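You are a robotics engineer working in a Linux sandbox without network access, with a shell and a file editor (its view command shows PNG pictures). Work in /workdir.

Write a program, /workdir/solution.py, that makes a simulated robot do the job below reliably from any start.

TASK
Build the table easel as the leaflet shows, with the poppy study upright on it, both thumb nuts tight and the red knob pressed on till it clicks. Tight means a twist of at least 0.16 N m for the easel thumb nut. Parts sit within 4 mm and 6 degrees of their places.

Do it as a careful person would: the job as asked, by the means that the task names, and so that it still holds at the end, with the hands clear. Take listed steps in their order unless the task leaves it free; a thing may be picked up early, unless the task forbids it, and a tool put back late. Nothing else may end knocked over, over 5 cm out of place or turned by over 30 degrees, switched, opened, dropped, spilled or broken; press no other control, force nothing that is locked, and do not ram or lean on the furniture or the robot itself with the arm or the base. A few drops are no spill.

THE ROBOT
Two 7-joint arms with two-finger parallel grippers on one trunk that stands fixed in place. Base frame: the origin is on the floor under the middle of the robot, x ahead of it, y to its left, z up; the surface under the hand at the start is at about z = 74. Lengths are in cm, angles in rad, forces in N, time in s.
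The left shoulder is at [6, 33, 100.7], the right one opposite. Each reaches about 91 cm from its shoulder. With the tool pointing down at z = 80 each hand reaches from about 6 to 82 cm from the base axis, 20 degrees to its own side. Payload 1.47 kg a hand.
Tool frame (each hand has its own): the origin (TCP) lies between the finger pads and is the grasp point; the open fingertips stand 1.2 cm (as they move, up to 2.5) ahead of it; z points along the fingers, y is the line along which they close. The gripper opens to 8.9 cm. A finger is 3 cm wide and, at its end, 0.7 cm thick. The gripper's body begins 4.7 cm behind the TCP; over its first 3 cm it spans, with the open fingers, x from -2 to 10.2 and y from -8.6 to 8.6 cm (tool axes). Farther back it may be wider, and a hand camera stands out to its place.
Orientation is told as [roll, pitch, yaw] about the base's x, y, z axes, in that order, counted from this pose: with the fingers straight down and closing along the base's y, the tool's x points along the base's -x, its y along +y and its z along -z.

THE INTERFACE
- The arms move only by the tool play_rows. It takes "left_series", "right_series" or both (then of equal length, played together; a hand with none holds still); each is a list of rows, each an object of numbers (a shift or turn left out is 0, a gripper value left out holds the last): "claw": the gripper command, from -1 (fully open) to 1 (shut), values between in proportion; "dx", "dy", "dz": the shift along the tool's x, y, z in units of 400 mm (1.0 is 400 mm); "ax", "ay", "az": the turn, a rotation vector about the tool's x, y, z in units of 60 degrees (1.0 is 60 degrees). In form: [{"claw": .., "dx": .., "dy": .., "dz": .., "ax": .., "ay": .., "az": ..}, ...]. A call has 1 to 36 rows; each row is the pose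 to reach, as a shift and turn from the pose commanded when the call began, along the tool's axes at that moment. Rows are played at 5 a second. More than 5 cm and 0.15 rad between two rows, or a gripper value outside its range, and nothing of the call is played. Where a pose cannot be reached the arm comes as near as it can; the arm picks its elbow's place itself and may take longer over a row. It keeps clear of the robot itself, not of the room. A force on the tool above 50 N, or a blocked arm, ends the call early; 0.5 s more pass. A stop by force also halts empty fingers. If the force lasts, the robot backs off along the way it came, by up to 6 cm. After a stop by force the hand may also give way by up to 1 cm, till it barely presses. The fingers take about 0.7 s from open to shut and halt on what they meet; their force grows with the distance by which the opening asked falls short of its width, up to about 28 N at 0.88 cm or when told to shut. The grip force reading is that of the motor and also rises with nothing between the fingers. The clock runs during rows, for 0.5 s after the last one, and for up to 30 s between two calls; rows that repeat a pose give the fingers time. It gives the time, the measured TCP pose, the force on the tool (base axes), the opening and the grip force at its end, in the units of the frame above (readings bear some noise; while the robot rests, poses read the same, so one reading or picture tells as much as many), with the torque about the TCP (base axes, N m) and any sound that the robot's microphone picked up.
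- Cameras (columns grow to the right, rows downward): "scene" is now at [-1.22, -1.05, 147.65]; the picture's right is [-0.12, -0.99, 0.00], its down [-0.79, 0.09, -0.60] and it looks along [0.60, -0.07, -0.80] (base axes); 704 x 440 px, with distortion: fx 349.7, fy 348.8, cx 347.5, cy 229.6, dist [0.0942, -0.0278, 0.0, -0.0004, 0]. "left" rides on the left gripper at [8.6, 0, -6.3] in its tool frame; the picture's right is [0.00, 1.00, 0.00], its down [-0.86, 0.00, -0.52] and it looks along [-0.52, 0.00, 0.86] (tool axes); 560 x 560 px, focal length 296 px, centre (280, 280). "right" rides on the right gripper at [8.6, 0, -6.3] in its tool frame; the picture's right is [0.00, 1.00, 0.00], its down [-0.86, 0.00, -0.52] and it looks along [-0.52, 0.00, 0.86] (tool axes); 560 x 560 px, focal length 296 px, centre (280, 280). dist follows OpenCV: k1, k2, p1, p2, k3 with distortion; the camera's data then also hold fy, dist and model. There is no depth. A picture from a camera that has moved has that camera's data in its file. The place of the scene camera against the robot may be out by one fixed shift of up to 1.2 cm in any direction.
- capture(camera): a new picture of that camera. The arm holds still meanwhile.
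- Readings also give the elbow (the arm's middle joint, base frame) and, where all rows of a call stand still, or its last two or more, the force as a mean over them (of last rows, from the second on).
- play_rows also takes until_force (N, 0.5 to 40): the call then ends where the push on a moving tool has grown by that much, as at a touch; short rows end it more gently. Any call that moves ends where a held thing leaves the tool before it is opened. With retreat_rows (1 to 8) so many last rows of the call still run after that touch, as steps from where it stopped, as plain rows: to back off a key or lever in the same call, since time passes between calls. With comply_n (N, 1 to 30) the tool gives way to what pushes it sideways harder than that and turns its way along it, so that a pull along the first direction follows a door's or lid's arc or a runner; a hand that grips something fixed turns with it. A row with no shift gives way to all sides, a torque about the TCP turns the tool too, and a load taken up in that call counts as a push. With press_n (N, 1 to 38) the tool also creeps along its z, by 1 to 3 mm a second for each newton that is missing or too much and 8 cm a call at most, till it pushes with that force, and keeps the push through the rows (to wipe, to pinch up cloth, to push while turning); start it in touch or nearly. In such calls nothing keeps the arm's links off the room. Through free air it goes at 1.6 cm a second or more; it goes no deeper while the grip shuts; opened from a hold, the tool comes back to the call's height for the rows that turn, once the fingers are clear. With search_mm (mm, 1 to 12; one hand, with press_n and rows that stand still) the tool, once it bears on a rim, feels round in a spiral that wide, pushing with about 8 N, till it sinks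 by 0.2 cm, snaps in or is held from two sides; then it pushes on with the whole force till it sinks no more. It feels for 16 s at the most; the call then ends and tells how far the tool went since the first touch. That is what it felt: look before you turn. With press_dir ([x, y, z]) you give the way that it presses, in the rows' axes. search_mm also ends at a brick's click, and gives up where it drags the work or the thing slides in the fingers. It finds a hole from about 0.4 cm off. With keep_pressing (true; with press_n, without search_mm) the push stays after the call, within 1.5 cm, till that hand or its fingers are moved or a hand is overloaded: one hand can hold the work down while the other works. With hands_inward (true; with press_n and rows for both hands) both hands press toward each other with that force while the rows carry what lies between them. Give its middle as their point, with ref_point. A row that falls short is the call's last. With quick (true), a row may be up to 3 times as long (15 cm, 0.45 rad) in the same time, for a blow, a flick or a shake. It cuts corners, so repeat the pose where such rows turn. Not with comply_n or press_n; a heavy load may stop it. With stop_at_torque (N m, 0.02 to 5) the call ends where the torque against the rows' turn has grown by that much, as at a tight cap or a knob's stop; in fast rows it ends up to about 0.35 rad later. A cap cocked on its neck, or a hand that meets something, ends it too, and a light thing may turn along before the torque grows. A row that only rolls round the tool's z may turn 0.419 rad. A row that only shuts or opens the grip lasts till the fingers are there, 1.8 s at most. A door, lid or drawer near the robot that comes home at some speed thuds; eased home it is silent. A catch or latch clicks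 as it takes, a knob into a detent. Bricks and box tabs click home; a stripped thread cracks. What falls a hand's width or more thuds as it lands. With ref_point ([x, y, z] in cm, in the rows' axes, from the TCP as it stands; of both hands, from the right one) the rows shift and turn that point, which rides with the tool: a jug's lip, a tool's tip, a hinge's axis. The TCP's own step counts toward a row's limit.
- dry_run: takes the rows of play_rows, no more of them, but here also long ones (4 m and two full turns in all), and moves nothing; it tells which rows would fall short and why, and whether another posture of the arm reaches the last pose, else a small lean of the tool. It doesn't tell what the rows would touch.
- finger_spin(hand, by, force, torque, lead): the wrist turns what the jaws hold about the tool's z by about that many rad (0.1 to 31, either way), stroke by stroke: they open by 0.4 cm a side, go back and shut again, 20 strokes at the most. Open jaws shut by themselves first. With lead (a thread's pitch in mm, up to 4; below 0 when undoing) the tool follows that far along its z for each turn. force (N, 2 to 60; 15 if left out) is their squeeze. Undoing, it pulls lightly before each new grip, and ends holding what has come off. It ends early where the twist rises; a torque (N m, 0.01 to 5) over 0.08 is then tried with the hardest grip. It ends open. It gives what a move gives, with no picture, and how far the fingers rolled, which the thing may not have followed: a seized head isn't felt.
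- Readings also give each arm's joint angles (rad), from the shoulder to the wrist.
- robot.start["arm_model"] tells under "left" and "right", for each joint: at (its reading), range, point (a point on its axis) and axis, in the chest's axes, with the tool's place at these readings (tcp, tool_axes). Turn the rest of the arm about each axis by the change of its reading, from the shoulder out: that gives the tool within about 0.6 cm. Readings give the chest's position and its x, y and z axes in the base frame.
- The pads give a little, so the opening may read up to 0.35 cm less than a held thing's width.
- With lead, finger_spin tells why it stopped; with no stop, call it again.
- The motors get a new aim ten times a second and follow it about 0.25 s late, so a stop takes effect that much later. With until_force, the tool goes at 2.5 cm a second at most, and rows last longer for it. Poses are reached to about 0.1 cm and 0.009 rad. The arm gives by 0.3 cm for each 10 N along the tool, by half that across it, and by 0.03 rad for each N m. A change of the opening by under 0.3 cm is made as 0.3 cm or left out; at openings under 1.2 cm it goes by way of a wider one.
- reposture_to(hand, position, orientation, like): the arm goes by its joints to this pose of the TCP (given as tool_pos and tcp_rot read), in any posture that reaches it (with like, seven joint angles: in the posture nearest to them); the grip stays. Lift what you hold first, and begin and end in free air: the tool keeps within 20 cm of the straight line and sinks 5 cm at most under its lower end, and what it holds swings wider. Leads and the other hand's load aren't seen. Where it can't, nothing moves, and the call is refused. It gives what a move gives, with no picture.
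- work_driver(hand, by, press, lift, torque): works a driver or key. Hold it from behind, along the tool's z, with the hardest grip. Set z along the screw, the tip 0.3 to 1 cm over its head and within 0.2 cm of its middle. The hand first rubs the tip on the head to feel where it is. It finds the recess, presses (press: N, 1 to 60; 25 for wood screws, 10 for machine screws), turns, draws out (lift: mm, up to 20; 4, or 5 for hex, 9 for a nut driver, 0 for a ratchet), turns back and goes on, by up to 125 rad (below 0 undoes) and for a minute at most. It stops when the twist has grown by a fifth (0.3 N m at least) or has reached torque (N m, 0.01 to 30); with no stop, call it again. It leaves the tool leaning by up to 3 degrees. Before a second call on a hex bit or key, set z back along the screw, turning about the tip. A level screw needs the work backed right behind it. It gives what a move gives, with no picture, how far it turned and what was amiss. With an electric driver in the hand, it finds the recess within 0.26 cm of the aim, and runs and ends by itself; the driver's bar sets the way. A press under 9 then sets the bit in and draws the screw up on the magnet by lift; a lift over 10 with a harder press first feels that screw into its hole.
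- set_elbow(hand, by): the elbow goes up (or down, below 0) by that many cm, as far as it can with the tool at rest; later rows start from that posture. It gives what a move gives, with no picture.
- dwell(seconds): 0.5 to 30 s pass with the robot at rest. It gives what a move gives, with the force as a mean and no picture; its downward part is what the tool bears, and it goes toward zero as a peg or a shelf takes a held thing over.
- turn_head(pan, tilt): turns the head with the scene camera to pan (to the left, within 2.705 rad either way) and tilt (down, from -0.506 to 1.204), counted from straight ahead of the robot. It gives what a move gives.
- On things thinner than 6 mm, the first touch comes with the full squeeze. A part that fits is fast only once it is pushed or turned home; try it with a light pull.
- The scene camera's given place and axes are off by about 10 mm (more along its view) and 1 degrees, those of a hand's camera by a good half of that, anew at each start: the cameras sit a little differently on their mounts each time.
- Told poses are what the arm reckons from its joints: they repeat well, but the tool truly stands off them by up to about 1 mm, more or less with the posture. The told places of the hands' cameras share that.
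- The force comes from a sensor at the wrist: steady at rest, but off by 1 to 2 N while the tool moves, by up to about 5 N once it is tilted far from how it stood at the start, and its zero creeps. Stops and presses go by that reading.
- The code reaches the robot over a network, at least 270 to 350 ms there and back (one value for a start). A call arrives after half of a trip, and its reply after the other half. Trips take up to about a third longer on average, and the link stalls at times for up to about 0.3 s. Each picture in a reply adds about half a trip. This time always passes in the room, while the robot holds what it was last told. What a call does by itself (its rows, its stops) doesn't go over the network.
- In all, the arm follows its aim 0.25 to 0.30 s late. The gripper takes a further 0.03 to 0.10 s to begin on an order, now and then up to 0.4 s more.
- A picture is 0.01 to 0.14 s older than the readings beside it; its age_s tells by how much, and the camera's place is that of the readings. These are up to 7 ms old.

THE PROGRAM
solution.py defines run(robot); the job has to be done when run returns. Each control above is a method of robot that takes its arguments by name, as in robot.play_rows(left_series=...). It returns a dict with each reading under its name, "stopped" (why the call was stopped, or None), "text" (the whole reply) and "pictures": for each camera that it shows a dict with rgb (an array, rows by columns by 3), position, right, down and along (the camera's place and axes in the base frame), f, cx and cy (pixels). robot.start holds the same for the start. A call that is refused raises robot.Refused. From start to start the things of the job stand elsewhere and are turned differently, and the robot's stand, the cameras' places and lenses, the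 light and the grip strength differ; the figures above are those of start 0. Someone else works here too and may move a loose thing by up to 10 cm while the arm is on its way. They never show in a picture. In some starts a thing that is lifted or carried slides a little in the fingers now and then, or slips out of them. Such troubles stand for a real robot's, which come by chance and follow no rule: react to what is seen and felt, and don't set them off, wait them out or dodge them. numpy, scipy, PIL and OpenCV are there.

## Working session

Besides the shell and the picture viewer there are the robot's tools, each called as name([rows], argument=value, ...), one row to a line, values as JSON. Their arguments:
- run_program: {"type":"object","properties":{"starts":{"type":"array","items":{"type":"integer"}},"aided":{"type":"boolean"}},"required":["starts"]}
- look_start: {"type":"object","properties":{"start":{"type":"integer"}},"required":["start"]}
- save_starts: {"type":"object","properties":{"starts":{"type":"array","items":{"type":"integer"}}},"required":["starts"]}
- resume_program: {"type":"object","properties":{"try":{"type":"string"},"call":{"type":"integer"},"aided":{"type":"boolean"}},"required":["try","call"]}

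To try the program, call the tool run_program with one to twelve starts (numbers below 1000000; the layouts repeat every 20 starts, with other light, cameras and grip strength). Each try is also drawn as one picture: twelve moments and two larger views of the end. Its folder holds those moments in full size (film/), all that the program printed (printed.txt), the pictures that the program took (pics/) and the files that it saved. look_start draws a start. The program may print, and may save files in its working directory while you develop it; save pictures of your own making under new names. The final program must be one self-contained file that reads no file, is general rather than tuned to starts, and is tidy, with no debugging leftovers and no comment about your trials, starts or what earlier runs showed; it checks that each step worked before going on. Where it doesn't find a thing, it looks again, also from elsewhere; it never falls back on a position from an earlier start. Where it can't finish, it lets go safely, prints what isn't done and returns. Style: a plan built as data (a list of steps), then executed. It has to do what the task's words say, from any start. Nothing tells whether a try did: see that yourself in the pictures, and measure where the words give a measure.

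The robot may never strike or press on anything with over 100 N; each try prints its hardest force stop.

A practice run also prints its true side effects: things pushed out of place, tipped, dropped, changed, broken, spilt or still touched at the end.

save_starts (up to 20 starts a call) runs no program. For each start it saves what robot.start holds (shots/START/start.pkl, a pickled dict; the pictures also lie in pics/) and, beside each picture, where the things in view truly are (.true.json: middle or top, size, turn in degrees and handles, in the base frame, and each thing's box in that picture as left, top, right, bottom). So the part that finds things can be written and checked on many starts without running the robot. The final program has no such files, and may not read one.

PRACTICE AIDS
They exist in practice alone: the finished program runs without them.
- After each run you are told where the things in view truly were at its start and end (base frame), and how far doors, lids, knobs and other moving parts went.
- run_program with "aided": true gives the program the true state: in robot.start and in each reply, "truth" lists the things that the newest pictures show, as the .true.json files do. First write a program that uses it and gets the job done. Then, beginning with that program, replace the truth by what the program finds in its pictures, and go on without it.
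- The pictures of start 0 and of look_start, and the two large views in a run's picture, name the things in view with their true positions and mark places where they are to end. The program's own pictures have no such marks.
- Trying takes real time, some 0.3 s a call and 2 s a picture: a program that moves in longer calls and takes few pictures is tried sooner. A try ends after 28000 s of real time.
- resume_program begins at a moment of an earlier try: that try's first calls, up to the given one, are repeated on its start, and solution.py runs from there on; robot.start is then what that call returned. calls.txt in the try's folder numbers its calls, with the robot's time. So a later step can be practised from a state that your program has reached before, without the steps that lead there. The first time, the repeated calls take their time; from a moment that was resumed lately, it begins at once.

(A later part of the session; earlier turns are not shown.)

```bash
cd /workdir && cat src/d_vision.py
```

```text
# ---------------------------------------------------------------------------- fitting edges

COLOURS = dict(    # lower and upper bounds on View.tint
    table=((-0.9, -0.06, -0.09), (0.5, 0.065, 0.11)),
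    beech=((-0.45, 0.06, 0.05), (0.5, 0.3, 0.32)),
    walnut=((-2.0, 0.08, -0.15), (-0.28, 0.38, 0.22)),
    brass=((-1.5, -0.15, 0.36), (1.0, 0.4, 3.0)),
    red=((-2.0, 0.45, -1.0), (1.0, 3.0, 0.03)),
    clay=((-3.0, 0.38, -0.05), (1.0, 1.2, 0.5)),
    green=((-3.0, -3.0, -0.3), (0.0, -0.16, 0.2)),
    white=((-1.5, -0.15, -1.0), (1.0, 0.1, -0.1)),
    poppy=((-2.0, 0.3, -1.0), (1.0, 3.0, 1.0)),
    dark=((-5.0, -1.0, -1.0), (-0.55, 1.0, 1.0)))


class Guess:
    """A pose, with what is expected of it: a home pose and the covariance of a twist from there."""

    def __init__(self, T=SAME, cm=0.1, rad=0.01):
        self.T = self.nominal = T
        self.doubt(cm, rad)

    def doubt(self, cm, rad, loose=1):
        """Opens the pose to a new fit. In the directions marked loose it is expected where it
        last was, in the others where it nominally belongs."""
        self.home = self.nominal @ from_twist(to_twist(inv(self.nominal) @ self.T) * loose)
        self.cov = np.diag(np.r_[np.ones(3) * cm, np.ones(3) * rad] ** 2)

    def settle(self, loose):
        """Takes it as having moved for good in the directions marked loose."""
        self.nominal = self.nominal @ from_twist(to_twist(inv(self.nominal) @ self.T) * loose)


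def resolve(chain):
    """The product of a chain of poses and guesses, and the frame of each guess in it."""
    T, frames = np.eye(4), []
    for link in chain:
        T = T @ (link.T if isinstance(link, Guess) else link)
        if isinstance(link, Guess):
            frames.append((link, T))
    return T, frames


class View:
    """One picture. The chain to its camera is the tool's told pose, its drift from there, and the
    camera's mount."""
    MIX = np.float32([[0.33, 0.45, 0.22], [1.3, -1.3, 0.0], [0.45, 0.45, -0.9]])

    def __init__(self, picture, chain, robot):
        self.rgb = np.asarray(picture["rgb"])[..., :3]
        self.chain, self.robot = chain, robot
        _, self.drift, self.mount = chain
        self.f = float(picture["f"])
        self.centre = np.array([picture["cx"], picture["cy"]], float) - 0.5
        self.size = np.array(self.rgb.shape[1::-1])
        mixed = cv2.transform(self.rgb.astype(np.float32), self.MIX)
        smooth = cv2.GaussianBlur(mixed, (0, 0), 0.6)
        smooth[..., 1:] = cv2.GaussianBlur(mixed[..., 1:], (0, 0), 1.0)
        light = cv2.blur(smooth[..., 0], (21, 21))[..., None] + 40
        self.slopes = [cv2.Scharr(smooth, cv2.CV_32F, *d) / (32 * light) for d in ((1, 0), (0, 1))]

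    @property
    def T(self):
        return resolve(self.chain)[0]

    def project(self, points):
        local = moved(inv(self.T), points)
        depth = np.maximum(local[..., 2:], 1e-3)
        return self.f * local[..., :2] / depth + self.centre, depth[..., 0]

    def contains(self, pixels, border=4):
        return ((pixels > border) & (pixels < self.size - 1 - border)).all(-1)

    def clear_of(self, boxes):
        """A mask of the pixels that none of the boxes covers."""
        mask = np.ones(self.rgb.shape[:2], np.uint8)
        for corners in moved(inv(self.T), boxes.corners()):
            a, b = corners[corners[:, 2] > 1, None], corners[corners[:, 2] <= 1]
            if len(a):
                cuts = a + (b - a) * (1 - a[..., 2:]) / (b - a)[..., 2:]
                points = np.vstack([a[:, 0], cuts.reshape(-1, 3)])
                pixels = self.f * points[:, :2] / points[:, 2:] + self.centre
                cv2.fillConvexPoly(mask, cv2.convexHull(np.int32(pixels.round())), 0)
        return mask

    def tint(self):
        """Log brightness, red over green and green over blue, against the table nearby."""
        logs = np.log(cv2.GaussianBlur(self.rgb.astype(np.float32), (0, 0), 0.8) + 8)
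        tint = cv2.transform(logs, np.float32([[1 / 3] * 3, [1, -1, 0], [0, 1, -1]]))
        coarse = tint[4::8, 4::8]
        top = 1 - self.clear_of(Boxes.of(((40, -56, TABLE - 1), (86, 40, TABLE))))
        sample = coarse[(top * self.clear_of(self.robot))[4::8, 4::8] & (coarse[..., 2] > 0.12) > 0]
        sample = sample[::1 + len(sample) // 600] if len(sample) else coarse[::3, ::3].reshape(-1, 3)
        kin = np.exp(-(((sample[:, None] - sample) / (0.25, 0.02, 0.03)) ** 2).sum(2) / 2)
        table = sample[kin.sum(1).argmax()]
        for width in (12, 7, 4):
            like = np.exp(-(((coarse - table) / (0.25, 0.025, 0.05)) ** 2).sum(2) / 2)
            table = ((cv2.GaussianBlur(like[..., None] * coarse, (0, 0), width) + 0.01 * table)
                     / (cv2.GaussianBlur(like, (0, 0), width)[..., None] + 0.01))
        return tint - cv2.resize(np.float32(table), tuple(self.size))

    def shows(self, colour):
        return cv2.inRange(self.tint, *COLOURS[colour]) // 255

    def strength(self, pixels, normals, reach):
        """How clear an edge lies at each step along the normals, from -reach to reach."""
        steps = np.arange(-reach, reach + 1, dtype=np.float32)
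        grid = pixels[:, None] + steps[:, None] * normals[:, None]
        along = (normals[:, ::-1] * (1, -1))[:, None]
        grids = [np.float32(grid + k * along) for k in (-1.3, 0, 1.3)]
        gx, gy = (sum(cv2.remap(s, g, None, cv2.INTER_LINEAR) for g in grids) / 3
                  for s in self.slopes)
        nx, ny = np.float32(normals.T)[:, :, None, None]
        across = np.linalg.norm(gx * nx + gy * ny, axis=2)
        return np.maximum(across - 0.5 * np.linalg.norm(gx * ny - gy * nx, axis=2), 0)


class Sighting:
    """The edges of one shape that a view should show, and where the picture has them."""
    STEP = 4.0      # pixels between the points
    SWELL = 0.25    # pixels by which a shape may look larger or smaller than it is
    FAINT = 0.02

    def __init__(self, view, shape, chain, blockers=None):
        self.view, self.shape, self.chain = view, shape, chain
        self.blockers = Boxes() if blockers is None else blockers
        self.select()

    def select(self):
        T, eye = resolve(self.chain)[0], self.view.T[:3, 3]
        points, tangents = self.shape.outline(moved(inv(T), eye), self.STEP / self.view.f)
        pixels, depth = self.view.project(moved(T, points))
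        keep = np.flatnonzero(self.view.contains(pixels) & (depth > 2))
        keep = keep[~self.blockers.hide(moved(T, points[keep]), eye)]
        self.points, self.tangents = points[keep], tangents[keep]
        self.miss = np.full(len(keep), np.inf)
        self.trust = np.zeros(len(keep))

    def __len__(self):
        return len(self.points)

    def linearise(self, free):
        """Pixels, edge normals, and how the edges move along those with the free guesses."""
        T, own = resolve(self.chain)
        C, others = resolve(self.view.chain)
        world = moved(T, self.points)
        local = moved(inv(C), world)
        flat = local[:, :2] / local[:, 2:]
        t = self.tangents @ T[:3, :3].T @ C[:3, :3]
        normals = unit(t[:, :2] - flat * t[:, 2:])[:, ::-1] * (1, -1)
        pull = np.column_stack([normals, -(normals * flat).sum(1)]) * self.view.f / local[:, 2:]
        pull = pull @ C[:3, :3].T
        J = np.zeros((len(world), 6 * len(free)))
        for frames, sign in ((own, 1), (others, -1)):
            for guess, F in frames:
                if guess in free:
                    k = 6 * free.index(guess)
                    J[:, k:k + 3] += sign * pull @ F[:3, :3]
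                    J[:, k + 3:k + 6] += sign * np.cross(world - F[:3, 3], pull) @ F[:3, :3]
        return self.view.f * flat + self.view.centre, normals, J

    def match(self, reach):
        """Takes for each point the clearest edge nearby."""
        pixels, normals, _ = self.linearise([])
        g = self.view.strength(pixels, normals, int(np.ceil(reach)) + 1)
        left, mid, right = g[:, :-2], g[:, 1:-1], g[:, 2:]
        steps = np.arange(mid.shape[1]) - mid.shape[1] // 2
        peak = (mid >= left) & (mid > right)
        offset = steps + peak * 0.5 * (right - left) / np.maximum(2 * mid - left - right, 1e-9)
        clear = peak * mid ** 2 / (mid ** 2 + self.FAINT ** 2)
        rows, best = np.arange(len(g)), (clear / (1 + (offset / reach * 1.5) ** 2)).argmax(1)
        self.found = pixels + offset[rows, best, None] * normals
        self.trust = clear[rows, best]
        self.miss = offset[rows, best]

    def support(self):
        """The number of points that lie on an edge of the picture."""
        return float((np.minimum(self.trust / 0.4, 1) * (abs(self.miss) < 1.2)).sum())


def support(sightings, fewest=0):
    """The share of the expected edge points, or of so many, that the pictures bear out."""
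    return sum(s.support() for s in sightings) / max(sum(map(len, sightings)), fewest, 12)


def in_view(sightings):
    """Whether enough of a shape lies in view to judge by."""
    return sum(len(s) for s in sightings) >= 25


def marked(sightings):
    """The share of the shapes' marks that show the colour that they should have."""
    right, count = 0.5, 1
    for s in sightings:
        T, eye = resolve(s.chain)[0], s.view.T[:3, 3]
        for colour, points, normal in s.shape.marks:
            points = moved(T, points)
            pixels, _ = s.view.project(points)
            keep = (s.view.contains(pixels) & ~s.blockers.hide(points, eye)
                    & (unit(eye - points) @ T[:3, :3] @ normal > 0.2))
            if keep.any():
                columns, rows = np.int32(pixels[keep].round()).T
                right, count = right + s.view.shows(colour)[rows, columns].mean(), count + 1
    return right / count


def search(sightings, guess, cov):
    """Moves a guess to where the edges agree best, anywhere within the covariance."""
    root = np.linalg.cholesky(cov + 1e-12 * np.eye(6))
    tables, slopes = [], []
    parts = [(s, *s.linearise([guess])) for s in sightings if len(s)]
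    if not parts:
        return False
    swing = np.percentile(np.linalg.norm(np.vstack([p[3] for p in parts]) @ root, axis=1), 90)
    if swing < 0.8:
        return False
    reach = int(min(3 * swing + 2, 70))
    every = max(1, sum(len(p[0]) for p in parts) // 220)
    for s, pixels, normals, J in parts:
        g = s.view.strength(pixels[::every], normals[::every], reach)
        tables.append(g ** 2 / (g ** 2 + (1.5 * s.FAINT) ** 2))
        slopes.append(J[::every] @ root)
    table, slope = np.vstack(tables), np.float32(np.vstack(slopes))
    table = np.pad(table - ndimage.uniform_filter1d(table, 9) * 0.5, ((0, 0), (1, 1)))
    first = (np.arange(len(table)) * table.shape[1])[:, None]
    random = np.random.default_rng(0)
    tried, blur = np.vstack([np.zeros(6), random.normal(size=(2500, 6)) * 1.2]), min(swing / 4, 4)
    for _ in range(6):
        soft = ndimage.gaussian_filter1d(table, max(blur, 0.6)).ravel()
        at = np.clip(slope @ np.float32(tried.T) + reach + 1.5, 0, table.shape[1] - 1)
        score = soft[first + at.astype(np.int32)].mean(0)
        score = score / max(score.max(), 1e-6) - 0.008 * (tried ** 2).sum(1)
        best = tried[np.argsort(-score)[:40]]
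        stiffness = slope.T @ slope / len(slope) / max(blur, 0.5) ** 2 + 4 * np.eye(6)
        jitter = random.normal(size=(1000, 6)) @ np.linalg.inv(np.linalg.cholesky(stiffness))
        tried, blur = np.vstack([best, np.repeat(best, 25, 0) + 0.6 * jitter]), blur * 0.6
    guess.T = guess.T @ from_twist(root @ best[0])
    return True


def fit(sightings, free, rough=(), reaches=(3.5, 2.5, 1.8)):
    """Adjusts the free guesses so that the edges meet. Each (guess, covariance) in rough is
    searched for first."""
    prior = np.zeros((6 * len(free),) * 2)
    for k, g in enumerate(free):
        prior[6 * k:6 * k + 6, 6 * k:6 * k + 6] = np.linalg.inv(g.cov + 1e-12 * np.eye(6))
    for guess, cov in rough:
        touched = [s for s in sightings if any(link is guess for link in s.chain + s.view.chain)]
        if search(touched, guess, cov):
            for s in touched:
                s.select()
    sightings = [s for s in sightings if len(s)]
    H = prior
    for reach in reaches:
        for s in sightings:
            s.match(reach)
        for scale in (reach / 2, reach / 3, reach / 3):
            away = np.concatenate([to_twist(inv(g.home) @ g.T) for g in free])
            H, b = prior.copy(), -prior @ away
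            for s in sightings:
                pixels, normals, J = s.linearise(free)
                s.miss = ((s.found - pixels) * normals).sum(1)
                weight = 1.5 * s.trust / (1 + (s.miss / scale) ** 2) ** 2
                outward = pixels - pixels.mean(0)
                swell = (outward * normals).sum(1) / (np.sqrt(outward.var(0).sum()) + 1)
                terms = np.column_stack([J, swell, s.miss])
                M = terms.T @ (weight[:, None] * terms)
                M -= np.outer(M[-2], M[-2]) / (M[-2, -2] + 1 / s.SWELL ** 2)
                H += M[:-2, :-2]
                b += M[:-2, -1]
            for g, step in zip(free, np.linalg.solve(H, b).reshape(-1, 6)):
                g.T = g.T @ from_twist(step)
    cov = np.linalg.inv(H)
    for k, g in enumerate(free):
        g.home, g.cov = g.T, cov[6 * k:6 * k + 6, 6 * k:6 * k + 6]
```

```bash
cd /workdir && cat > r1.py <<'EOF'
from rp import *
VERB[0]=0
def case(run,state,name,a,b,k=0,least=0.67,verb=0):
    R=Replay(run); B=R.state(state); sc=B.scene
    th=[t for t in sc.loose() if t.kind.name==name][k]
    views=[R.view(n) for n in R.captures(a,b)]
    t0=time.time(); VERB[0]=verb; old=th.T; th.guess=None; ok=sc.find(th,views,True,least); VERB[0]=0
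    print(run,name,len(views),'views',ok,'was',old[:3,3].round(1),*( (th.T[:3,3].round(2),th.T[2,:3].round(2),th.level) if ok else ()),'cpu',round(time.time()-t0,1))
    return R,B,th
if __name__=='__main__':
    for k in (0,1):
        R,B,th=case('022_start64','left_brace','pin',239,250,k)
        if th.guess:
            t0=time.time(); p=B.picks(th,list(itertools.product(B.arms,th.kind.grips+th.makeshifts))); print(len(th.makeshifts),len(p),[(s.arm.side,round(s.cost,1)) for s in p[:5]],time.time()-t0)
    case('022_start66','left_thumb_nut','study',490,501)
    case('022_start72','water_pot','beaker',570,575,verb=1)
EOF
python3 r1.py; grep -n "" runs/022_start69/dbg.txt | sed -n '/ 73  148/,/ 108  196.6 found/p' | cut -c1-220 | head -90
```

```text
022_start64 pin 7 views True was [ 57.5 -21.2  76. ] [ 53.56 -21.01  74.78] [-0.34  0.16 -0.93] False cpu 3.4
160 193 [('left', np.float64(9.0)), ('right', np.float64(9.0)), ('left', np.float64(9.3)), ('left', np.float64(9.3)), ('right', np.float64(9.3))] 0.33301687240600586
022_start64 pin 7 views True was [ 57.1 -25.   76. ] [ 57.14 -25.02  75.98] [ 0. -0.  1.] True cpu 0.5
160 996 [('left', np.float64(1.0)), ('left', np.float64(1.6)), ('right', np.float64(1.6)), ('right', np.float64(1.6)), ('right', np.float64(2.6))] 1.0858798027038574
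022_start66 study 7 views True was [ 59.5 -28.1  74.6] [ 59.48 -28.21  74.63] [0.01 0.   1.  ] True cpu 0.8
      beaker [52.273, -40.078, 73.989] [-0.0, -0.0, 1.0] True 0.42500001192092896 0.609 0.5 242 0.8640000224113464
      beaker [60.787, -47.549, 74.0] [0.0, 0.0, 1.0] True 0.3140000104904175 0.114 0.5 78 0.3019999861717224
      beaker [53.358, -40.901, 73.999] [-0.0, -1.0, -0.0] True 0.4390000104904175 0.193 0.5 256 0.4560000002384186
      beaker [51.437, -41.058, 73.999] [-0.0, -1.0, 0.0] True 0.4390000104904175 0.239 0.5 154 0.5019999742507935
      beaker [66.692, -51.708, 74.001] [-0.0, -1.0, 0.0] True 0.3149999976158142 0.229 0.5 74 0.4180000126361847
      beaker [66.418, -51.644, 73.999] [-0.0, -1.0, 0.0] True 0.3149999976158142 0.224 0.5 54 0.4129999876022339
      beaker [61.734, -47.693, 74.001] [-0.0, -1.0, 0.0] True 0.30000001192092896 0.175 0.5 82 0.35600000619888306
      beaker [61.25, -48.144, 74.001] [-0.0, -1.0, 0.0] True 0.30000001192092896 0.129 0.5 76 0.3100000023841858
      beaker [52.283, -40.055, 73.998] [0.001, -0.001, -1.0] True 0.42500001192092896 0.634 0.5 176 0.8889999985694885
      beaker [60.766, -47.535, 74.0] [-0.0, 0.0, -1.0] True 0.3140000104904175 0.144 0.5 66 0.3330000042915344
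      beaker [52.272, -40.076, 73.99] [-0.001, -0.001, 1.0] True 0.42500001192092896 0.618 0.5 238 0.8730000257492065
      beaker [60.966, -47.739, 74.0] [0.0, 0.0, 1.0] True 0.3140000104904175 0.111 0.5 76 0.29899999499320984
      beaker [52.277, -40.094, 77.062] [0.01, 0.014, -1.0] False 0.574 0.602 0.5 176 0.896
      beaker [52.277, -40.092, 77.068] [0.009, 0.014, -1.0] False 0.574 0.593 0.5 178 0.888
      beaker [52.275, -40.149, 76.968] [-0.003, -0.005, 1.0] False 0.571 0.66 0.5 244 0.953
      beaker [52.274, -40.155, 76.958] [-0.003, -0.004, 1.0] False 0.571 0.677 0.5 244 0.97
      beaker [52.274, -40.147, 76.969] [0.004, 0.004, 1.0] False 0.559 0.652 0.5 234 0.937
      beaker [52.273, -40.142, 76.979] [0.002, 0.005, 1.0] False 0.559 0.674 0.5 238 0.96
      beaker [52.238, -39.98, 76.975] [-0.084, 0.058, -0.995] False 0.547 0.542 0.5 170 0.821
      beaker [52.278, -40.088, 77.074] [0.016, -0.004, -1.0] False 0.547 0.594 0.5 176 0.873
      beaker [52.618, -39.566, 76.764] [-0.236, 0.434, 0.87] False 0.539 0.292 0.5 220 0.016
      beaker [52.375, -41.125, 75.968] [0.134, -0.867, -0.479] False 0.535 0.415 0.5 168 0.136
      beaker [52.418, -41.822, 74.68] [-0.043, -0.917, -0.395] False 0.533 0.458 0.5 148 0.178
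      beaker [52.428, -41.796, 74.74] [0.048, -0.917, -0.397] False 0.533 0.468 0.5 148 0.188
      beaker [52.31, -41.189, 75.8] [-0.386, 0.782, 0.49] False 0.533 0.276 0.5 256 -0.004
      beaker [52.329, -40.926, 76.164] [-0.366, 0.845, -0.39] False 0.533 0.316 0.5 174 0.035
      beaker [52.632, -41.06, 76.17] [0.903, 0.14, -0.407] False 0.531 0.25 0.5 190 -0.031
      beaker [52.6, -41.01, 76.17] [0.919, -0.022, -0.393] False 0.531 0.245 0.5 180 0.513
      beaker [52.332, -39.955, 76.581] [-0.607, -0.6, 0.521] False 0.53 0.25 0.5 156 0.518
      beaker [52.409, -41.421, 75.925] [0.497, -0.263, -0.827] False 0.523 0.364 0.5 166 0.077
      beaker [52.553, -41.023, 76.357] [0.744, 0.543, 0.389] False 0.516 0.272 0.5 154 0.531
      beaker [52.462, -40.967, 76.372] [0.662, 0.682, 0.312] False 0.516 0.26 0.5 154 0.52
      beaker [52.274, -40.156, 76.96] [-0.001, -0.007, 1.0] False 0.512 0.668 0.5 244 0.925
      beaker [52.273, -40.158, 76.958] [-0.002, -0.005, 1.0] False 0.512 0.669 0.5 242 0.926
      beaker [52.206, -40.434, 74.712] [0.207, -0.977, 0.057] False 0.512 0.233 0.5 250 -0.06
      beaker [52.78, -40.976, 76.183] [-0.002, -0.896, -0.445] False 0.512 0.296 0.5 190 0.003
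      beaker [52.446, -39.675, 78.871] [-0.731, -0.236, -0.641] False 0.506 0.403 0.5 174 0.107
      beaker [52.403, -41.54, 76.106] [-0.639, 0.453, -0.622] False 0.499 0.365 0.5 158 0.064
      beaker [52.451, -41.428, 75.809] [0.531, -0.476, 0.701] False 0.489 0.407 0.5 158 0.1
      beaker [52.301, -40.492, 77.971] [-0.925, 0.167, 0.34] False 0.487 0.316 0.5 262 0.008
      beaker [52.334, -40.755, 76.336] [-0.929, -0.062, -0.364] False 0.487 0.262 0.5 192 0.505
022_start72 beaker 5 views True was [ 54.  -30.7  74. ] [ 52.26 -40.16  73.86] [-0. -0.  1.] False cpu 2.8
156:  73  148.1    left play_rows stopped in row 10 (left hand): the force on the tool changed by as much as was asked; the commanded pose now lies on the row's line, as far along as the tool got force [1.2 0.4 1.2] open
157:  73  148.1 missed
158:  74  149.6    left play_rows None force [1.1 0.5 0.4] opening 3.000
159:  74  149.6 grasp upright left 0 0.010 [63.082 24.444 76.986]
160:  75  151.3    left play_rows None force [0.6 0.4 0.2] opening 8.880
161:  76  152.4    left reposture_to None force [ 0.6 -0.6  0.1] opening 8.880
162:  77  152.4 measured [[upright [162] 1.000]] 1.000 #13
163:  77  152.4 off by [0.094 0.001]
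164:  78  154.5    left play_rows None force [0.6 0.6 0.2] opening 2.950
165:  79  157.4    left play_rows None force [0.9 0.6 0.4] opening 2.950
166:  80  157.4 still there 222 0.896 #14
167:  81  159.1    left play_rows None force [0.9 0.5 0.4] opening 1.600
168:  82  160.7    left play_rows None force [ 0.8  0.5 -0.4] opening 1.600
169:  83  160.7 measured [[upright [197] 0.890]] 1.000 #15
170:  83  160.7 in hand [-0.038  0.056 -0.012  0.001  0.002 -0.001]
171:  83  160.7 seating left 0.420 [0 0 5.200]
172:  84  164.0    left reposture_to None force [ 0.7  0.2 -0.3] opening 1.600
173:  85  166.1    left reposture_to None force [ 1.2  0.5 -0.1] opening 1.600
174:  85  166.1 viewpoints 52 31 [1.488 1.543 1.657]
175:  86  168.9    right reposture_to None force [ 0.1 -0.1 -0.2] opening 8.880
176:  87  172.0    right reposture_to None force [ 0.2 -0.2 -0.1] opening 8.880
177:  89  172.0 measured [[upright [193 88] 0.910] [base [149 336] 0.950]] 1.000 #16
178:  89  172.0 in hand [ 0.016  0.066 -0.042 -0.005 -0.003 -0.   ]
179:  89  172.0 line up [[0.008 -0.023 3.339]] [ 0.005 -0.002 -0.004]
180:  90  175.3    left play_rows None force [1.2 0.5 0. ] opening 1.600
181:  90  175.3 pushed -0.480 of -0.450
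182:  92  175.3 measured [[upright [195 104] 0.890] [base [172 311] 0.950]] 1.000 #17
183:  92  175.3 in hand [ 0.011  0.057 -0.042  0.002 -0.003 -0.001]
184:  92  175.3 line up [[0.133 -0.069 0.439]] [-0.005 -0.002  0.003]
185:  93  177.6    left play_rows None force [ 1.2  0.6 -0.1] opening 1.600
186:  93  177.6 pushed -0.440 of -0.450
187:  95  177.6 measured [[upright [195 104] 0.910] [base [172 312] 0.950]] 1.000 #18
188:  95  177.6 in hand [ 0.016  0.065 -0.039 -0.005 -0.003 -0.   ]
189:  95  177.6 line up [[0.013 -0.082 0.458]] [-0.005 -0.001 -0.004]
190:  96  181.9    left play_rows None force [ 1.2  0.6 -0.2] opening 1.600
191:  96  181.9 pushed 0.580 of 0.600
192:  97  183.6    left play_rows None force [ 1.3  0.8 -0.3] opening 1.600
193:  97  183.6 pushed 1.460 of 1.500
194:  98  186.6    left play_rows stopped in row 11 (left hand): the force on the tool changed by as much as was asked; the commanded pose now lies on the row's line, as far along as the tool got force [1.1 0.3 0.4] open
195:  98  186.6 pushed 2.040 of 2.400
196:  98  186.6 left -0.044
197:  99  187.9    left play_rows None force [1.2 0.4 0.5] opening 3.000
198: 100  189.2    left play_rows None force [ 1.1  0.5 -0.1] opening 3.000
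199: 101  190.6    left play_rows None force [1.1 0.2 0.2] opening 8.850
200: 103  190.6 measured [[base [291 345] 0.590]] 1.000 #19
201: 103  190.6 measured [[base [291 344] 0.640]] 3.000 #20
202: 103  190.6 measured [[base [292 343] 0.640]] 9.000 #21
203: 103  190.6 measured [[upright [198 124] 0.860] [base [291 344] 0.950]] 1.000 #22
204: 103  190.6 seated right upright [ 0.014 -0.007 -0.069  0.003 -0.003 -0.013] share 0.860 0.208 True
205: 103  190.6 STATE right upright
206: 103  190.6 ==== STEP left upright
207: 103  190.6 grasp upright left 3 0.240 [65.5   30.81  77.005]
208: 104  193.3    left reposture_to None force [1.2 0.7 0. ] opening 8.850
209: 105  196.6    left reposture_to None force [0.6 0.6 0.3] opening 8.850
210: 106  196.6 measured [[upright [176] 0.260]] 1.000 #23
211: 106  196.6 measured [[upright [178] 0.470]] 3.000 #24
212: 106  196.6 measured [[upright [170] 0.550]] 9.000 #25
213: 108  196.6       upright [65.971 29.762 74.008] [-0. -1. -0.] True 0.560 0.733 0.167 159
214: 108  196.6       upright [65.882 29.765 74.008] [ 0. -1.  0.] True 0.560 0.768 0.250 147
215: 108  196.6       upright [66.004 29.762 74.008] [-1.  0. -0.] True 0.560 0.783 0.500 147
216: 108  196.6       upright [65.997 29.762 74.008] [-1. -0.  0.] True 0.560 0.817 0.750 138
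217: 108  196.6 found again: upright [57.349 29.973 74.804] [-1. -0.  0.] True
```

```bash
cd /workdir && cat > r2.py <<'EOF'
"""stock-taking replay, and anyhow-finds of every kind from the survey views"""
from rp import *
VERB[0]=0
for run in sys.argv[1:]:
    R=Replay(run); B=R.state('stock'); sc=B.scene; n=pickle.load(open(f'{R.d}/state_stock.pkl','rb'))['call']
    views=[R.view(k) for k in R.captures(0,n)]
    ref=[t.T for t in sc.things]; out=[]; t0=time.time()
    for t in sc.things[1:]: t.guess=None
    sc.take_stock(views,False)
    for t in sc.things[1:]:
        if not t.guess: out.append(('MISSING',t.kind.name)); continue
        if not any(o.kind is t.kind and t.kind.like(t.T,T,0.5,0.1) for o,T in zip(sc.things,ref)): out.append(('DIFF',t.kind.name,t.T[:3,3].round(1)))
    B=R.state('stock'); sc.refine(views); ref=[t.T for t in sc.things]; t1=time.time()
    for t,T in zip(sc.things,ref):
        if t.kind.grips and t is not sc.base:
            keep=(t.guess,t.offset); t.guess=None
            if not sc.find(t,views,True,0.6): out.append(('lost',t.kind.name))
            elif not t.kind.like(t.T,T,0.5,0.15): out.append(('wrong',t.kind.name,np.round(gap(t.T,T),2),t.T[2,:3].round(1)))
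            t.guess,t.offset=keep; t.level=True
    print(run,len(views),round(t1-t0),round(time.time()-t1),out,flush=True)
EOF
(python3 r2.py $(ls runs | grep ^022_) > v/r2a.txt 2>&1 &) ; python3 r2.py $(ls runs | grep ^020_) > v/r2b.txt 2>&1; sleep 20; cat v/r2a.txt v/r2b.txt
```

```text
Still running in the background as job /tmp/bash_jobs.1000/b0f2ac094ab5 (pid 13294).
```

```bash
cd /workdir && sleep 30; cat v/r2a.txt v/r2b.txt; cat src/e_arm.py | sed -n 95,233p
```

```text
022_start64 8 11 50 [('wrong', 'pot', array([5.4 , 3.01]), array([-0.1,  0.1, -1. ]))]
022_start65 8 13 52 [('wrong', 'pin', array([0.17, 1.79]), array([-1. , -0. , -0.2])), ('wrong', 'pin', array([0.29, 2.52]), array([ 0.6, -0. , -0.8])), ('wrong', 'upright', array([0.01, 1.57]), array([-1.,  0.,  0.]))]
022_start66 8 11 48 [('DIFF', 'beaker', array([ 49.5, -48.1,  74. ])), ('wrong', 'pin', array([0.16, 1.4 ]), array([-1. , -0. ,  0.2])), ('wrong', 'upright', array([0.02, 1.57]), array([-1.,  0., -0.]))]
022_start67 8 10 49 [('DIFF', 'beaker', array([ 44.7, -46.3,  74. ]))]
022_start68 8 13 62 [('DIFF', 'beaker', array([ 50.8, -35.9,  74. ])), ('wrong', 'pin', array([0.2 , 1.77]), array([-1. ,  0. , -0.2])), ('wrong', 'upright', array([0.33, 0.3 ]), array([-0.3, -1. , -0. ]))]
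022_start69 8 11 48 []
022_start70 8 10 61 [('wrong', 'upright', array([0.24, 0.21]), array([-0.2, -1. ,  0. ]))]
022_start71 8 10 39 [('wrong', 'upright', array([0.02, 1.57]), array([-1.,  0., -0.])), ('wrong', 'upright', array([0.01, 1.57]), array([-1.,  0.,  0.]))]
022_start72 8 13 54 [('wrong', 'upright', array([17.27,  3.14]), array([-1., -0., -0.])), ('wrong', 'upright', array([17.25,  3.14]), array([ 1. ,  0.2, -0. ]))]
022_start73 8 13 54 [('DIFF', 'stand', array([ 63.6, -34.1,  74. ])), ('DIFF', 'study', array([ 63.6, -34.1,  74.6])), ('DIFF', 'beaker', array([ 35.1, -42.7,  74. ])), ('wrong', 'beaker', array([0.03, 0.22]), array([0., 0., 1.]))]
022_start74 8 14 59 [('wrong', 'upright', array([17.37,  3.13]), array([-1. , -0.3,  0. ]))]
020_start52 8 12 49 [('DIFF', 'beaker', array([ 54. , -30.6,  74. ])), ('wrong', 'pin', array([0.14, 0.25]), array([ 0.2, -0. ,  1. ])), ('wrong', 'upright', array([17.26,  3.14]), array([-1., -0., -0.])), ('wrong', 'upright', array([0.22, 0.19]), array([-0.2, -1. ,  0. ]))]
020_start53 8 13 47 [('DIFF', 'stand', array([ 63.5, -34.3,  74. ])), ('DIFF', 'study', array([ 63.5, -34.3,  74.6]))]
020_start54 8 12 53 []
020_start55 8 11 34 []
020_start56 8 12 47 []
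020_start57 8 11 61 [('wrong', 'upright', array([0.38, 0.29]), array([-0.3, -1. , -0. ]))]
020_start58 8 11 48 [('wrong', 'pin', array([0.2 , 2.93]), array([-0.2,  0. , -1. ])), ('wrong', 'upright', array([0.32, 0.25]), array([-0.3, -1. , -0. ]))]
020_start59 8 13 48 [('wrong', 'pin', array([0.05, 3.13]), array([0.5, 0.1, 0.8])), ('wrong', 'upright', array([17.27,  3.14]), array([-1., -0., -0.]))]
020_start60 8 13 49 [('wrong', 'pin', array([0.17, 2.95]), array([-0.2,  0. , -1. ]))]
020_start61 8 13 37 [('wrong', 'pin', array([0.11, 1.72]), array([-1. , -0. , -0.2]))]
020_start62 8 12 44 []
020_start63 8 13 60 [('wrong', 'upright', array([0.27, 0.29]), array([-0.3, -1. , -0. ]))]

    def links(self, q):
        """Four boxes for each posture: upper arm, two parts of the forearm, wrist."""
        T, p, axes = self.forward(q)
        back = T[:, :3, 2]
        elbow_end = p[:, 3] + 0.45 * (p[:, 4] - p[:, 3])
        a = np.stack([p[:, 1], p[:, 3], elbow_end, p[:, 5]], 1)
        b = np.stack([p[:, 3], elbow_end, p[:, 5], T[:, :3, 3] - 24.7 * back], 1)
        along = unit(b - a)
        across = unit(np.cross(axes[:, [3, 3, 3, 5]], along))
        half = np.zeros(a.shape) + [[6.5, 8.5, 6.0], [6.0, 8.5, 5.0], [5.0, 5.5, 3.5], [4.6, 6.0, 4.2]]
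        half[..., 2] += np.linalg.norm(b - a, axis=2) / 2
        return Boxes((a + b) / 2, np.stack([across, np.cross(along, across), along], 3), half)


class Arm:
    """One arm with its gripper and camera."""

    def __init__(self, robot, side):
        self.robot, self.side = robot, side
        self.linkage = Linkage(robot.start, side)
        self.load, self.grip = None, None
        self.engaged = False    # whether it has brought its load to the easel and must stay there
        self.clicked = False    # whether its load has been heard to click into place
        self.read(robot.start)
        self.aim = self.tool
        told = robot.start["pictures"][side]
        axes = Rotation.from_matrix(np.transpose([told[key] for key in ("right", "down", "along")]))
        self.mount = Guess(inv(self.tool) @ pose(told["position"], axes.as_matrix()),
                           cm=(0.45, 0.45, 0.9), rad=0.01)

    def read(self, reply):
        self.reply = reply
        value = {key.removeprefix(self.side + "_"): v for key, v in reply.items()}
        self.tool = pose(value["tool_pos"],
                         Rotation.from_euler("xyz", value["tcp_rot"]).as_matrix() @ DOWN)
        self.chain = [self.tool]
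        self.joints = np.array(value["joint angles"], float)
        self.opening = float(value["opening"])
        self.force = np.array(value["contact_force"], float)

    def command(self, name, **arguments):
        """Makes a call; tells whether it was taken."""
        try:
            self.read(getattr(self.robot, name)(**arguments))
        except self.robot.Refused as refusal:
            LOG("refused", name, refusal)
            return False
        LOG("  ", self.side, name, self.reply["stopped"], "force", self.force, "opening", self.opening)
        self.clicked |= any(word in str(self.reply.get("heard")) for word in ("click", "snap"))
        if self.load and "left the tool" in (self.reply["stopped"] or ""):
            self.aim = self.tool
            raise Trouble(f"the {self.load.kind.name} slipped out of the fingers")
        return True

    def play(self, poses, opening=None, **options):
        """Plays the poses as rows; tells whether the last one was reached."""
        for first in range(0, len(poses), 36):
            rows = []
            for T in poses[first:first + 36]:
                twist = to_twist(inv(self.aim) @ T) / np.repeat([40, PI / 3], 3)
                rows.append(dict(zip(("dx", "dy", "dz", "ax", "ay", "az"), map(float, twist))))
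                if opening is not None:
                    rows[-1]["claw"] = float(np.clip(1 - 2 * opening / WIDE_OPEN, -1, 1))
            if not self.command("play_rows", **{f"{self.side}_series": rows}, **options):
                raise Trouble(f"a move of the {self.side} arm was refused")
            distance, angle = gap(T, self.tool)
            self.aim = self.tool if self.reply["stopped"] or distance > 0.17 or angle > 0.015 else T
            if self.reply["stopped"] or distance > 0.6 or angle > 0.04:
                return False
        return True

    def path(self, *goals, step=3.5, start=None):
        poses = [self.aim if start is None else start]
        for goal in goals:
            distance, angle = gap(poses[-1], goal)
            n = int(max(distance / step, angle / 0.11)) + 1
            poses += between(poses[-1], goal, np.arange(1, n + 1) / n)
        return poses[1:]

    def move(self, *goals, step=3.5, opening=None, **options):
        return self.play(self.path(*goals, step=step), opening, **options)

    def press(self, way, force, **options):
        """Lets the tool creep along a way till it presses with a force."""
        self.play([self.aim], press_n=force, press_dir=(way @ self.aim[:3, :3]).tolist(), **options)
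        self.aim = self.tool

    def set_fingers(self, opening):
        if abs(opening - self.opening) > 0.25:
            self.play([self.aim], opening)

    def swing(self, q, goal=None):
        """Goes straight by the joints to a posture. The robot keeps to that way only where it is
        near a straight line, so a wide swing is made in two halves. So is a refused one, unless it
        is short enough to be played as rows."""
        tools = self.linkage.forward(np.linspace(self.joints, q, 9))[0]
        goal = tools[-1] if goal is None else goal
        angles = Rotation.from_matrix(goal[:3, :3] @ DOWN).as_euler("xyz")
        bulge = tools[:, :3, 3] - np.linspace(tools[0, :3, 3], tools[-1, :3, 3], 9)
        wide = np.linalg.norm(bulge, axis=1).max() > 9
        if not wide and self.command("reposture_to", hand=self.side, position=goal[:3, 3].tolist(),
                                     orientation=angles.tolist(), like=q.tolist()):
            self.aim = goal
        elif wide or abs(q - self.joints).max() > 0.45:
            self.swing((self.joints + q) / 2)
            self.swing(q, goal)
        else:
            self.move(*tools[2:-1:2], goal)
        meant, taken = self.linkage.forward(np.array([q, self.joints]))[1]
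        if (self.reply["stopped"] or gap(goal, self.tool)[0] > 1.0
                or np.linalg.norm(meant - taken, axis=1).max() > 8):
            self.aim = self.tool
            raise Trouble(f"the {self.side} arm was stopped or went astray")

    def holds(self):
        """Whether the fingers are still as far apart as their load is wide."""
        return self.opening > self.grip.width - 0.5

    def hand(self, opening=None):
        """The gripper and what it holds, in the tool frame."""
        boxes = hand_boxes(self.opening if opening is None else opening)
        if self.load:
            boxes += self.load.shape.hull.at(self.load.local)
        return boxes

    def boxes(self):
        return self.linkage.links(self.joints[None]) + self.hand().at(self.tool)

    def capture(self, other):
        """A picture. The other arm may stand in it."""
        picture = self.robot.capture(camera=self.side)["pictures"][self.side]
        self.chain = [self.tool, Guess(SAME, *DRIFT)]
        robot = hand_boxes(self.opening)[:-3].grown(0.1).at(self.tool)
        robot += other.linkage.links(other.joints[None])
        robot += hand_boxes(other.opening).grown(0.15).at(other.tool)
        return View(picture, self.chain + [self.mount], robot)
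```

```bash
cd /workdir && cat > r3.py <<'EOF'
from rp import *
VERB[0]=0
ims=[];labels=[]
for run in ['022_start65','022_start66','022_start71','022_start72','020_start52','020_start59']:
    R=Replay(run); B=R.state('stock'); sc=B.scene; n=pickle.load(open(f'{R.d}/state_stock.pkl','rb'))['call']
    n2=pickle.load(open(f'{R.d}/state_base.pkl','rb'))['call']
    views=[R.view(k) for k in R.captures(0,n)]; sc.refine(views)
    views+=[R.view(k) for k in R.captures(n2,n2+6)]
    th=sc.every('upright')[0]
    for v in views:
        p=moved(th.T,[(0,0,5.6),(0,0,0),(0,0,19.7)]); px,d=v.project(p)
        if v.contains(px[:1],10).all():
            c=px.mean(0); r=max(abs(px-c).max()+8,20); M=np.float32([[110/r,0,110-c[0]*110/r],[0,110/r,110-c[1]*110/r]])
            ims.append(cv2.warpAffine(v.rgb[:,:,::-1].copy(),M,(220,220),flags=cv2.INTER_CUBIC)); labels.append(f'{run[-2:]} {v.call} {d[0]:.0f}')
tile(ims,'v/s.png',1800,labels)
EOF
python3 r3.py; cat v/r2a.txt | tail -1
```

```text
022_start75 8 14 33 [('DIFF', 'beaker', array([ 35.5, -44.5,  74. ])), ('wrong', 'pin', array([0.47, 3.07]), array([-0.6,  0.1,  0.8])), ('wrong', 'upright', array([0.18, 0.22]), array([-0.2, -1. ,  0. ]))]
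```

View /workdir/v/s.png

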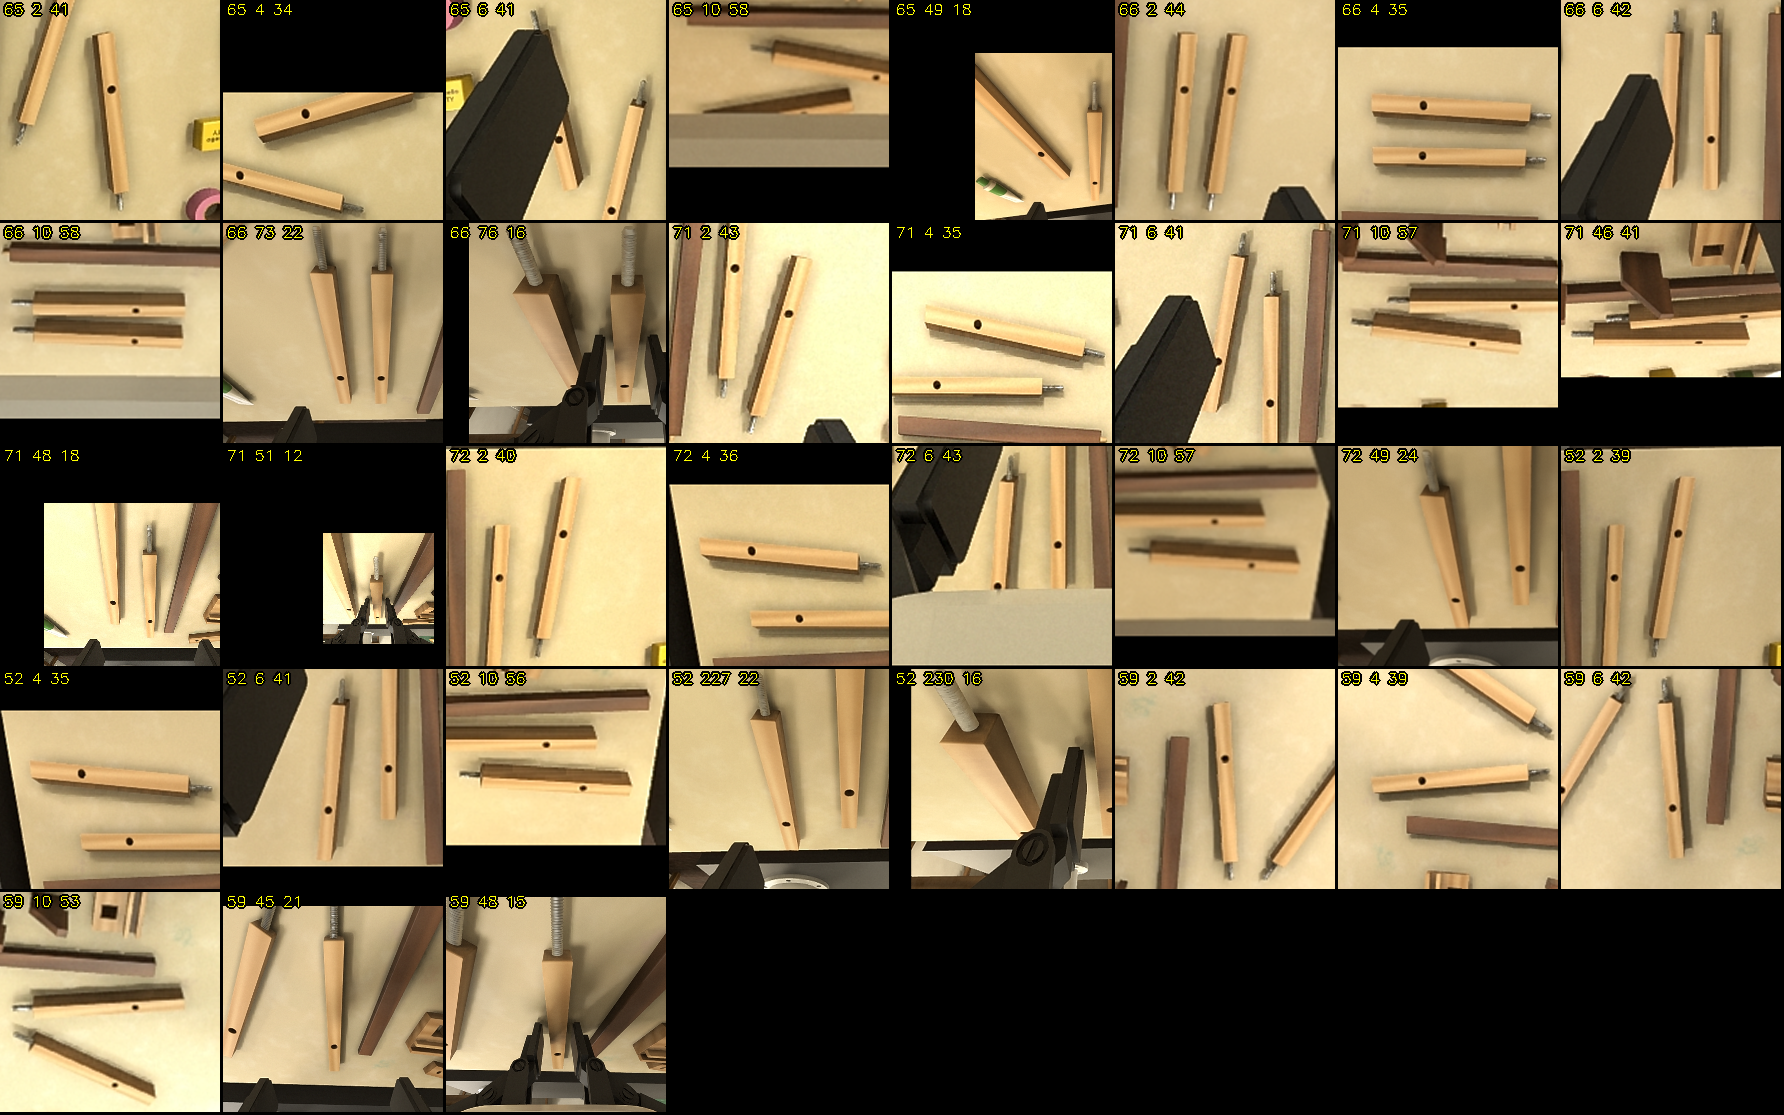

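```bash
cd /workdir && cat > r4.py <<'EOF'
from rp import *
VERB[0]=0
run,name,k=sys.argv[1],sys.argv[2],int(sys.argv[3])
R=Replay(run); B=R.state('stock'); sc=B.scene; n=pickle.load(open(f'{R.d}/state_stock.pkl','rb'))['call']
views=[R.view(k) for k in R.captures(0,n)]; sc.refine(views)
t=sc.every(name)[k]; print(t.T[:3,3],t.T[:3,2]); T=t.T
for lab,M in (('true',SAME),('roll',turn(Z,PI/2)),('flip',shift(0,0,17.3)@OVER)):
    seen=[Sighting(v,t.shape,[T@M],v.robot+sc.boxes([t],'core')) for v in views]
    for s in seen:
        if len(s): s.match(1.8)
    print(lab,[len(s) for s in seen],round(support(seen),3),round(marked(seen),2))
    for s in seen:
        if len(s)>10:
            Tm,eye=resolve(s.chain)[0],s.view.T[:3,3]; o=[]
            for colour,points,normal in s.shape.marks:
                points=moved(Tm,points); px,_=s.view.project(points); keep=(s.view.contains(px)&~s.blockers.hide(points,eye)&(unit(eye-points)@Tm[:3,:3]@normal>0.2))
                if keep.any():
                    c,r=np.int32(px[keep].round()).T; o.append(f'{colour}:{s.view.shows(colour)[r,c].mean():.1f}{s.view.tint[r,c].mean(0).round(2)}')
            print('    ',s.view.call,*o)
t.guess=None; VERB[0]=1; sc.find(t,views,True,0.6)
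EOF
python3 r4.py 022_start71 upright 0 | head -50; python3 r4.py 022_start72 upright 0 | head -50
```

```text
[37.446 31.009 74.779] [ 0.984 -0.18  -0.   ]
true [103, 109, 83, 0, 66, 0, 0, 0] 0.966 0.3
     2 dark:1.0[-1.68  0.28  0.59] white:0.3[-0.34 -0.04 -0.1 ] white:0.3[-0.34 -0.04 -0.1 ] beech:0.0[-0.97  0.21  0.25]
     4 dark:1.0[-1.61  0.25  0.28] white:0.0[-0.6  -0.   -0.09] white:0.0[-0.6  -0.   -0.09] beech:0.0[-0.84  0.18  0.2 ]
     6 white:0.3[-0.45 -0.02 -0.08] white:0.3[-0.45 -0.02 -0.08] beech:0.0[-0.94  0.19  0.29]
     10 dark:1.0[-1.26  0.31  0.37] white:0.0[-0.82  0.04  0.06] white:0.0[-0.82  0.04  0.06] beech:0.0[-0.95  0.24  0.27]
roll [101, 107, 86, 0, 67, 0, 0, 0] 0.952 0.36
     2 dark:1.0[-0.97  0.21  0.25] white:0.3[-0.34 -0.04 -0.1 ] white:0.3[-0.34 -0.04 -0.1 ] beech:0.0[-1.68  0.28  0.59]
     4 dark:1.0[-0.84  0.18  0.2 ] white:0.0[-0.6  -0.   -0.09] white:0.0[-0.6  -0.   -0.09] beech:0.0[-1.61  0.25  0.28]
     6 dark:1.0[-0.94  0.19  0.29] white:0.3[-0.45 -0.02 -0.08] white:0.3[-0.45 -0.02 -0.08]
     10 dark:1.0[-0.95  0.24  0.27] white:0.0[-0.82  0.04  0.06] white:0.0[-0.82  0.04  0.06] beech:0.0[-1.26  0.31  0.37]
flip [106, 110, 88, 0, 67, 0, 0, 0] 0.847 0.03
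     2 dark:0.0[-0.07  0.11  0.17] white:0.0[ 0.12 -0.09 -0.03] white:0.0[ 0.12 -0.09 -0.03] beech:0.0[-1.02  0.22  0.32]
     4 dark:0.0[-0.02  0.04  0.12] white:0.0[ 0.13 -0.09 -0.05] white:0.0[ 0.13 -0.09 -0.05] beech:0.0[-0.93  0.18  0.18]
     6 dark:0.0[-0.02  0.1   0.09] white:0.0[ 0.01  0.   -0.  ] white:0.0[ 0.01  0.   -0.  ] beech:0.0[-1.02  0.19  0.31]
     10 dark:0.0[-0.09  0.12  0.12] white:0.0[ 0.05 -0.01 -0.02] white:0.0[ 0.05 -0.01 -0.02] beech:0.0[-1.03  0.24  0.26]
      upright [45.942, 29.446, 73.99] [0.0, -1.0, 0.0] True 0.4569999873638153 0.849 0.029 371 0.935
      upright [45.961, 29.443, 73.988] [-0.0, -1.0, -0.0] True 0.4569999873638153 0.961 0.302 361 1.156
      upright [45.948, 29.445, 73.99] [-1.0, -0.0, 0.0] True 0.4569999873638153 0.879 0.441 364 1.13
      upright [45.972, 29.441, 73.988] [-1.0, 0.0, -0.0] True 0.4569999873638153 0.944 0.365 361 1.164
[22.857 30.042 74.782] [ 0.995 -0.097  0.   ]
true [105, 103, 59, 0, 69, 0, 0, 0] 0.936 0.23
     2 dark:1.0[-1.94  0.35  0.47] white:0.0[-0.5   0.01 -0.06] white:0.0[-0.5   0.01 -0.06] beech:0.0[-0.87  0.17  0.21]
     4 dark:1.0[-2.09  0.41  0.6 ] white:0.0[-0.72 -0.02 -0.07] white:0.0[-0.72 -0.02 -0.07] beech:0.0[-0.85  0.16  0.21]
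     6 white:0.0[-0.55 -0.01 -0.03] white:0.0[-0.55 -0.01 -0.03]
     10 dark:1.0[-0.72  0.2   0.33] white:0.0[-0.71  0.02  0.06] white:0.0[-0.71  0.02  0.06] beech:0.0[-0.91  0.2   0.25]
roll [104, 102, 59, 0, 70, 0, 0, 0] 0.925 0.23
     2 dark:1.0[-0.87  0.17  0.21] white:0.0[-0.5   0.01 -0.06] white:0.0[-0.5   0.01 -0.06] beech:0.0[-1.94  0.35  0.47]
     4 dark:1.0[-0.85  0.16  0.21] white:0.0[-0.72 -0.02 -0.07] white:0.0[-0.72 -0.02 -0.07] beech:0.0[-2.09  0.41  0.6 ]
     6 white:0.0[-0.55 -0.01 -0.03] white:0.0[-0.55 -0.01 -0.03]
     10 dark:1.0[-0.91  0.2   0.25] white:0.0[-0.71  0.02  0.06] white:0.0[-0.71  0.02  0.06] beech:0.0[-0.72  0.2   0.33]
flip [107, 103, 55, 0, 67, 0, 0, 0] 0.845 0.03
     2 dark:0.0[-0.09  0.12  0.14] white:0.0[ 0.05 -0.02  0.  ] white:0.0[ 0.05 -0.02  0.  ] beech:0.0[-0.9   0.19  0.24]
     4 dark:0.0[-0.08  0.12  0.11] white:0.0[0.01 0.   0.01] white:0.0[0.01 0.   0.01] beech:0.0[-0.95  0.16  0.22]
     6 dark:0.0[-0.    0.11  0.1 ] beech:0.0[-0.71  0.14  0.16]
     10 dark:0.0[-0.07  0.12  0.12] white:0.0[ 0.07 -0.   -0.  ] white:0.0[ 0.07 -0.   -0.  ] beech:0.0[-0.95  0.19  0.25]
      upright [31.438, 29.2, 73.995] [0.0, -1.0, -0.0] True 0.6520000100135803 0.844 0.033 331 1.048
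      upright [31.469, 29.196, 73.996] [-0.0, -1.0, 0.0] True 0.6520000100135803 0.936 0.233 336 1.22
      upright [31.437, 29.201, 73.995] [-1.0, -0.0, -0.0] True 0.6520000100135803 0.881 0.567 325 1.299
      upright [31.476, 29.196, 73.995] [-1.0, 0.0, 0.0] True 0.6520000100135803 0.922 0.233 335 1.207
```

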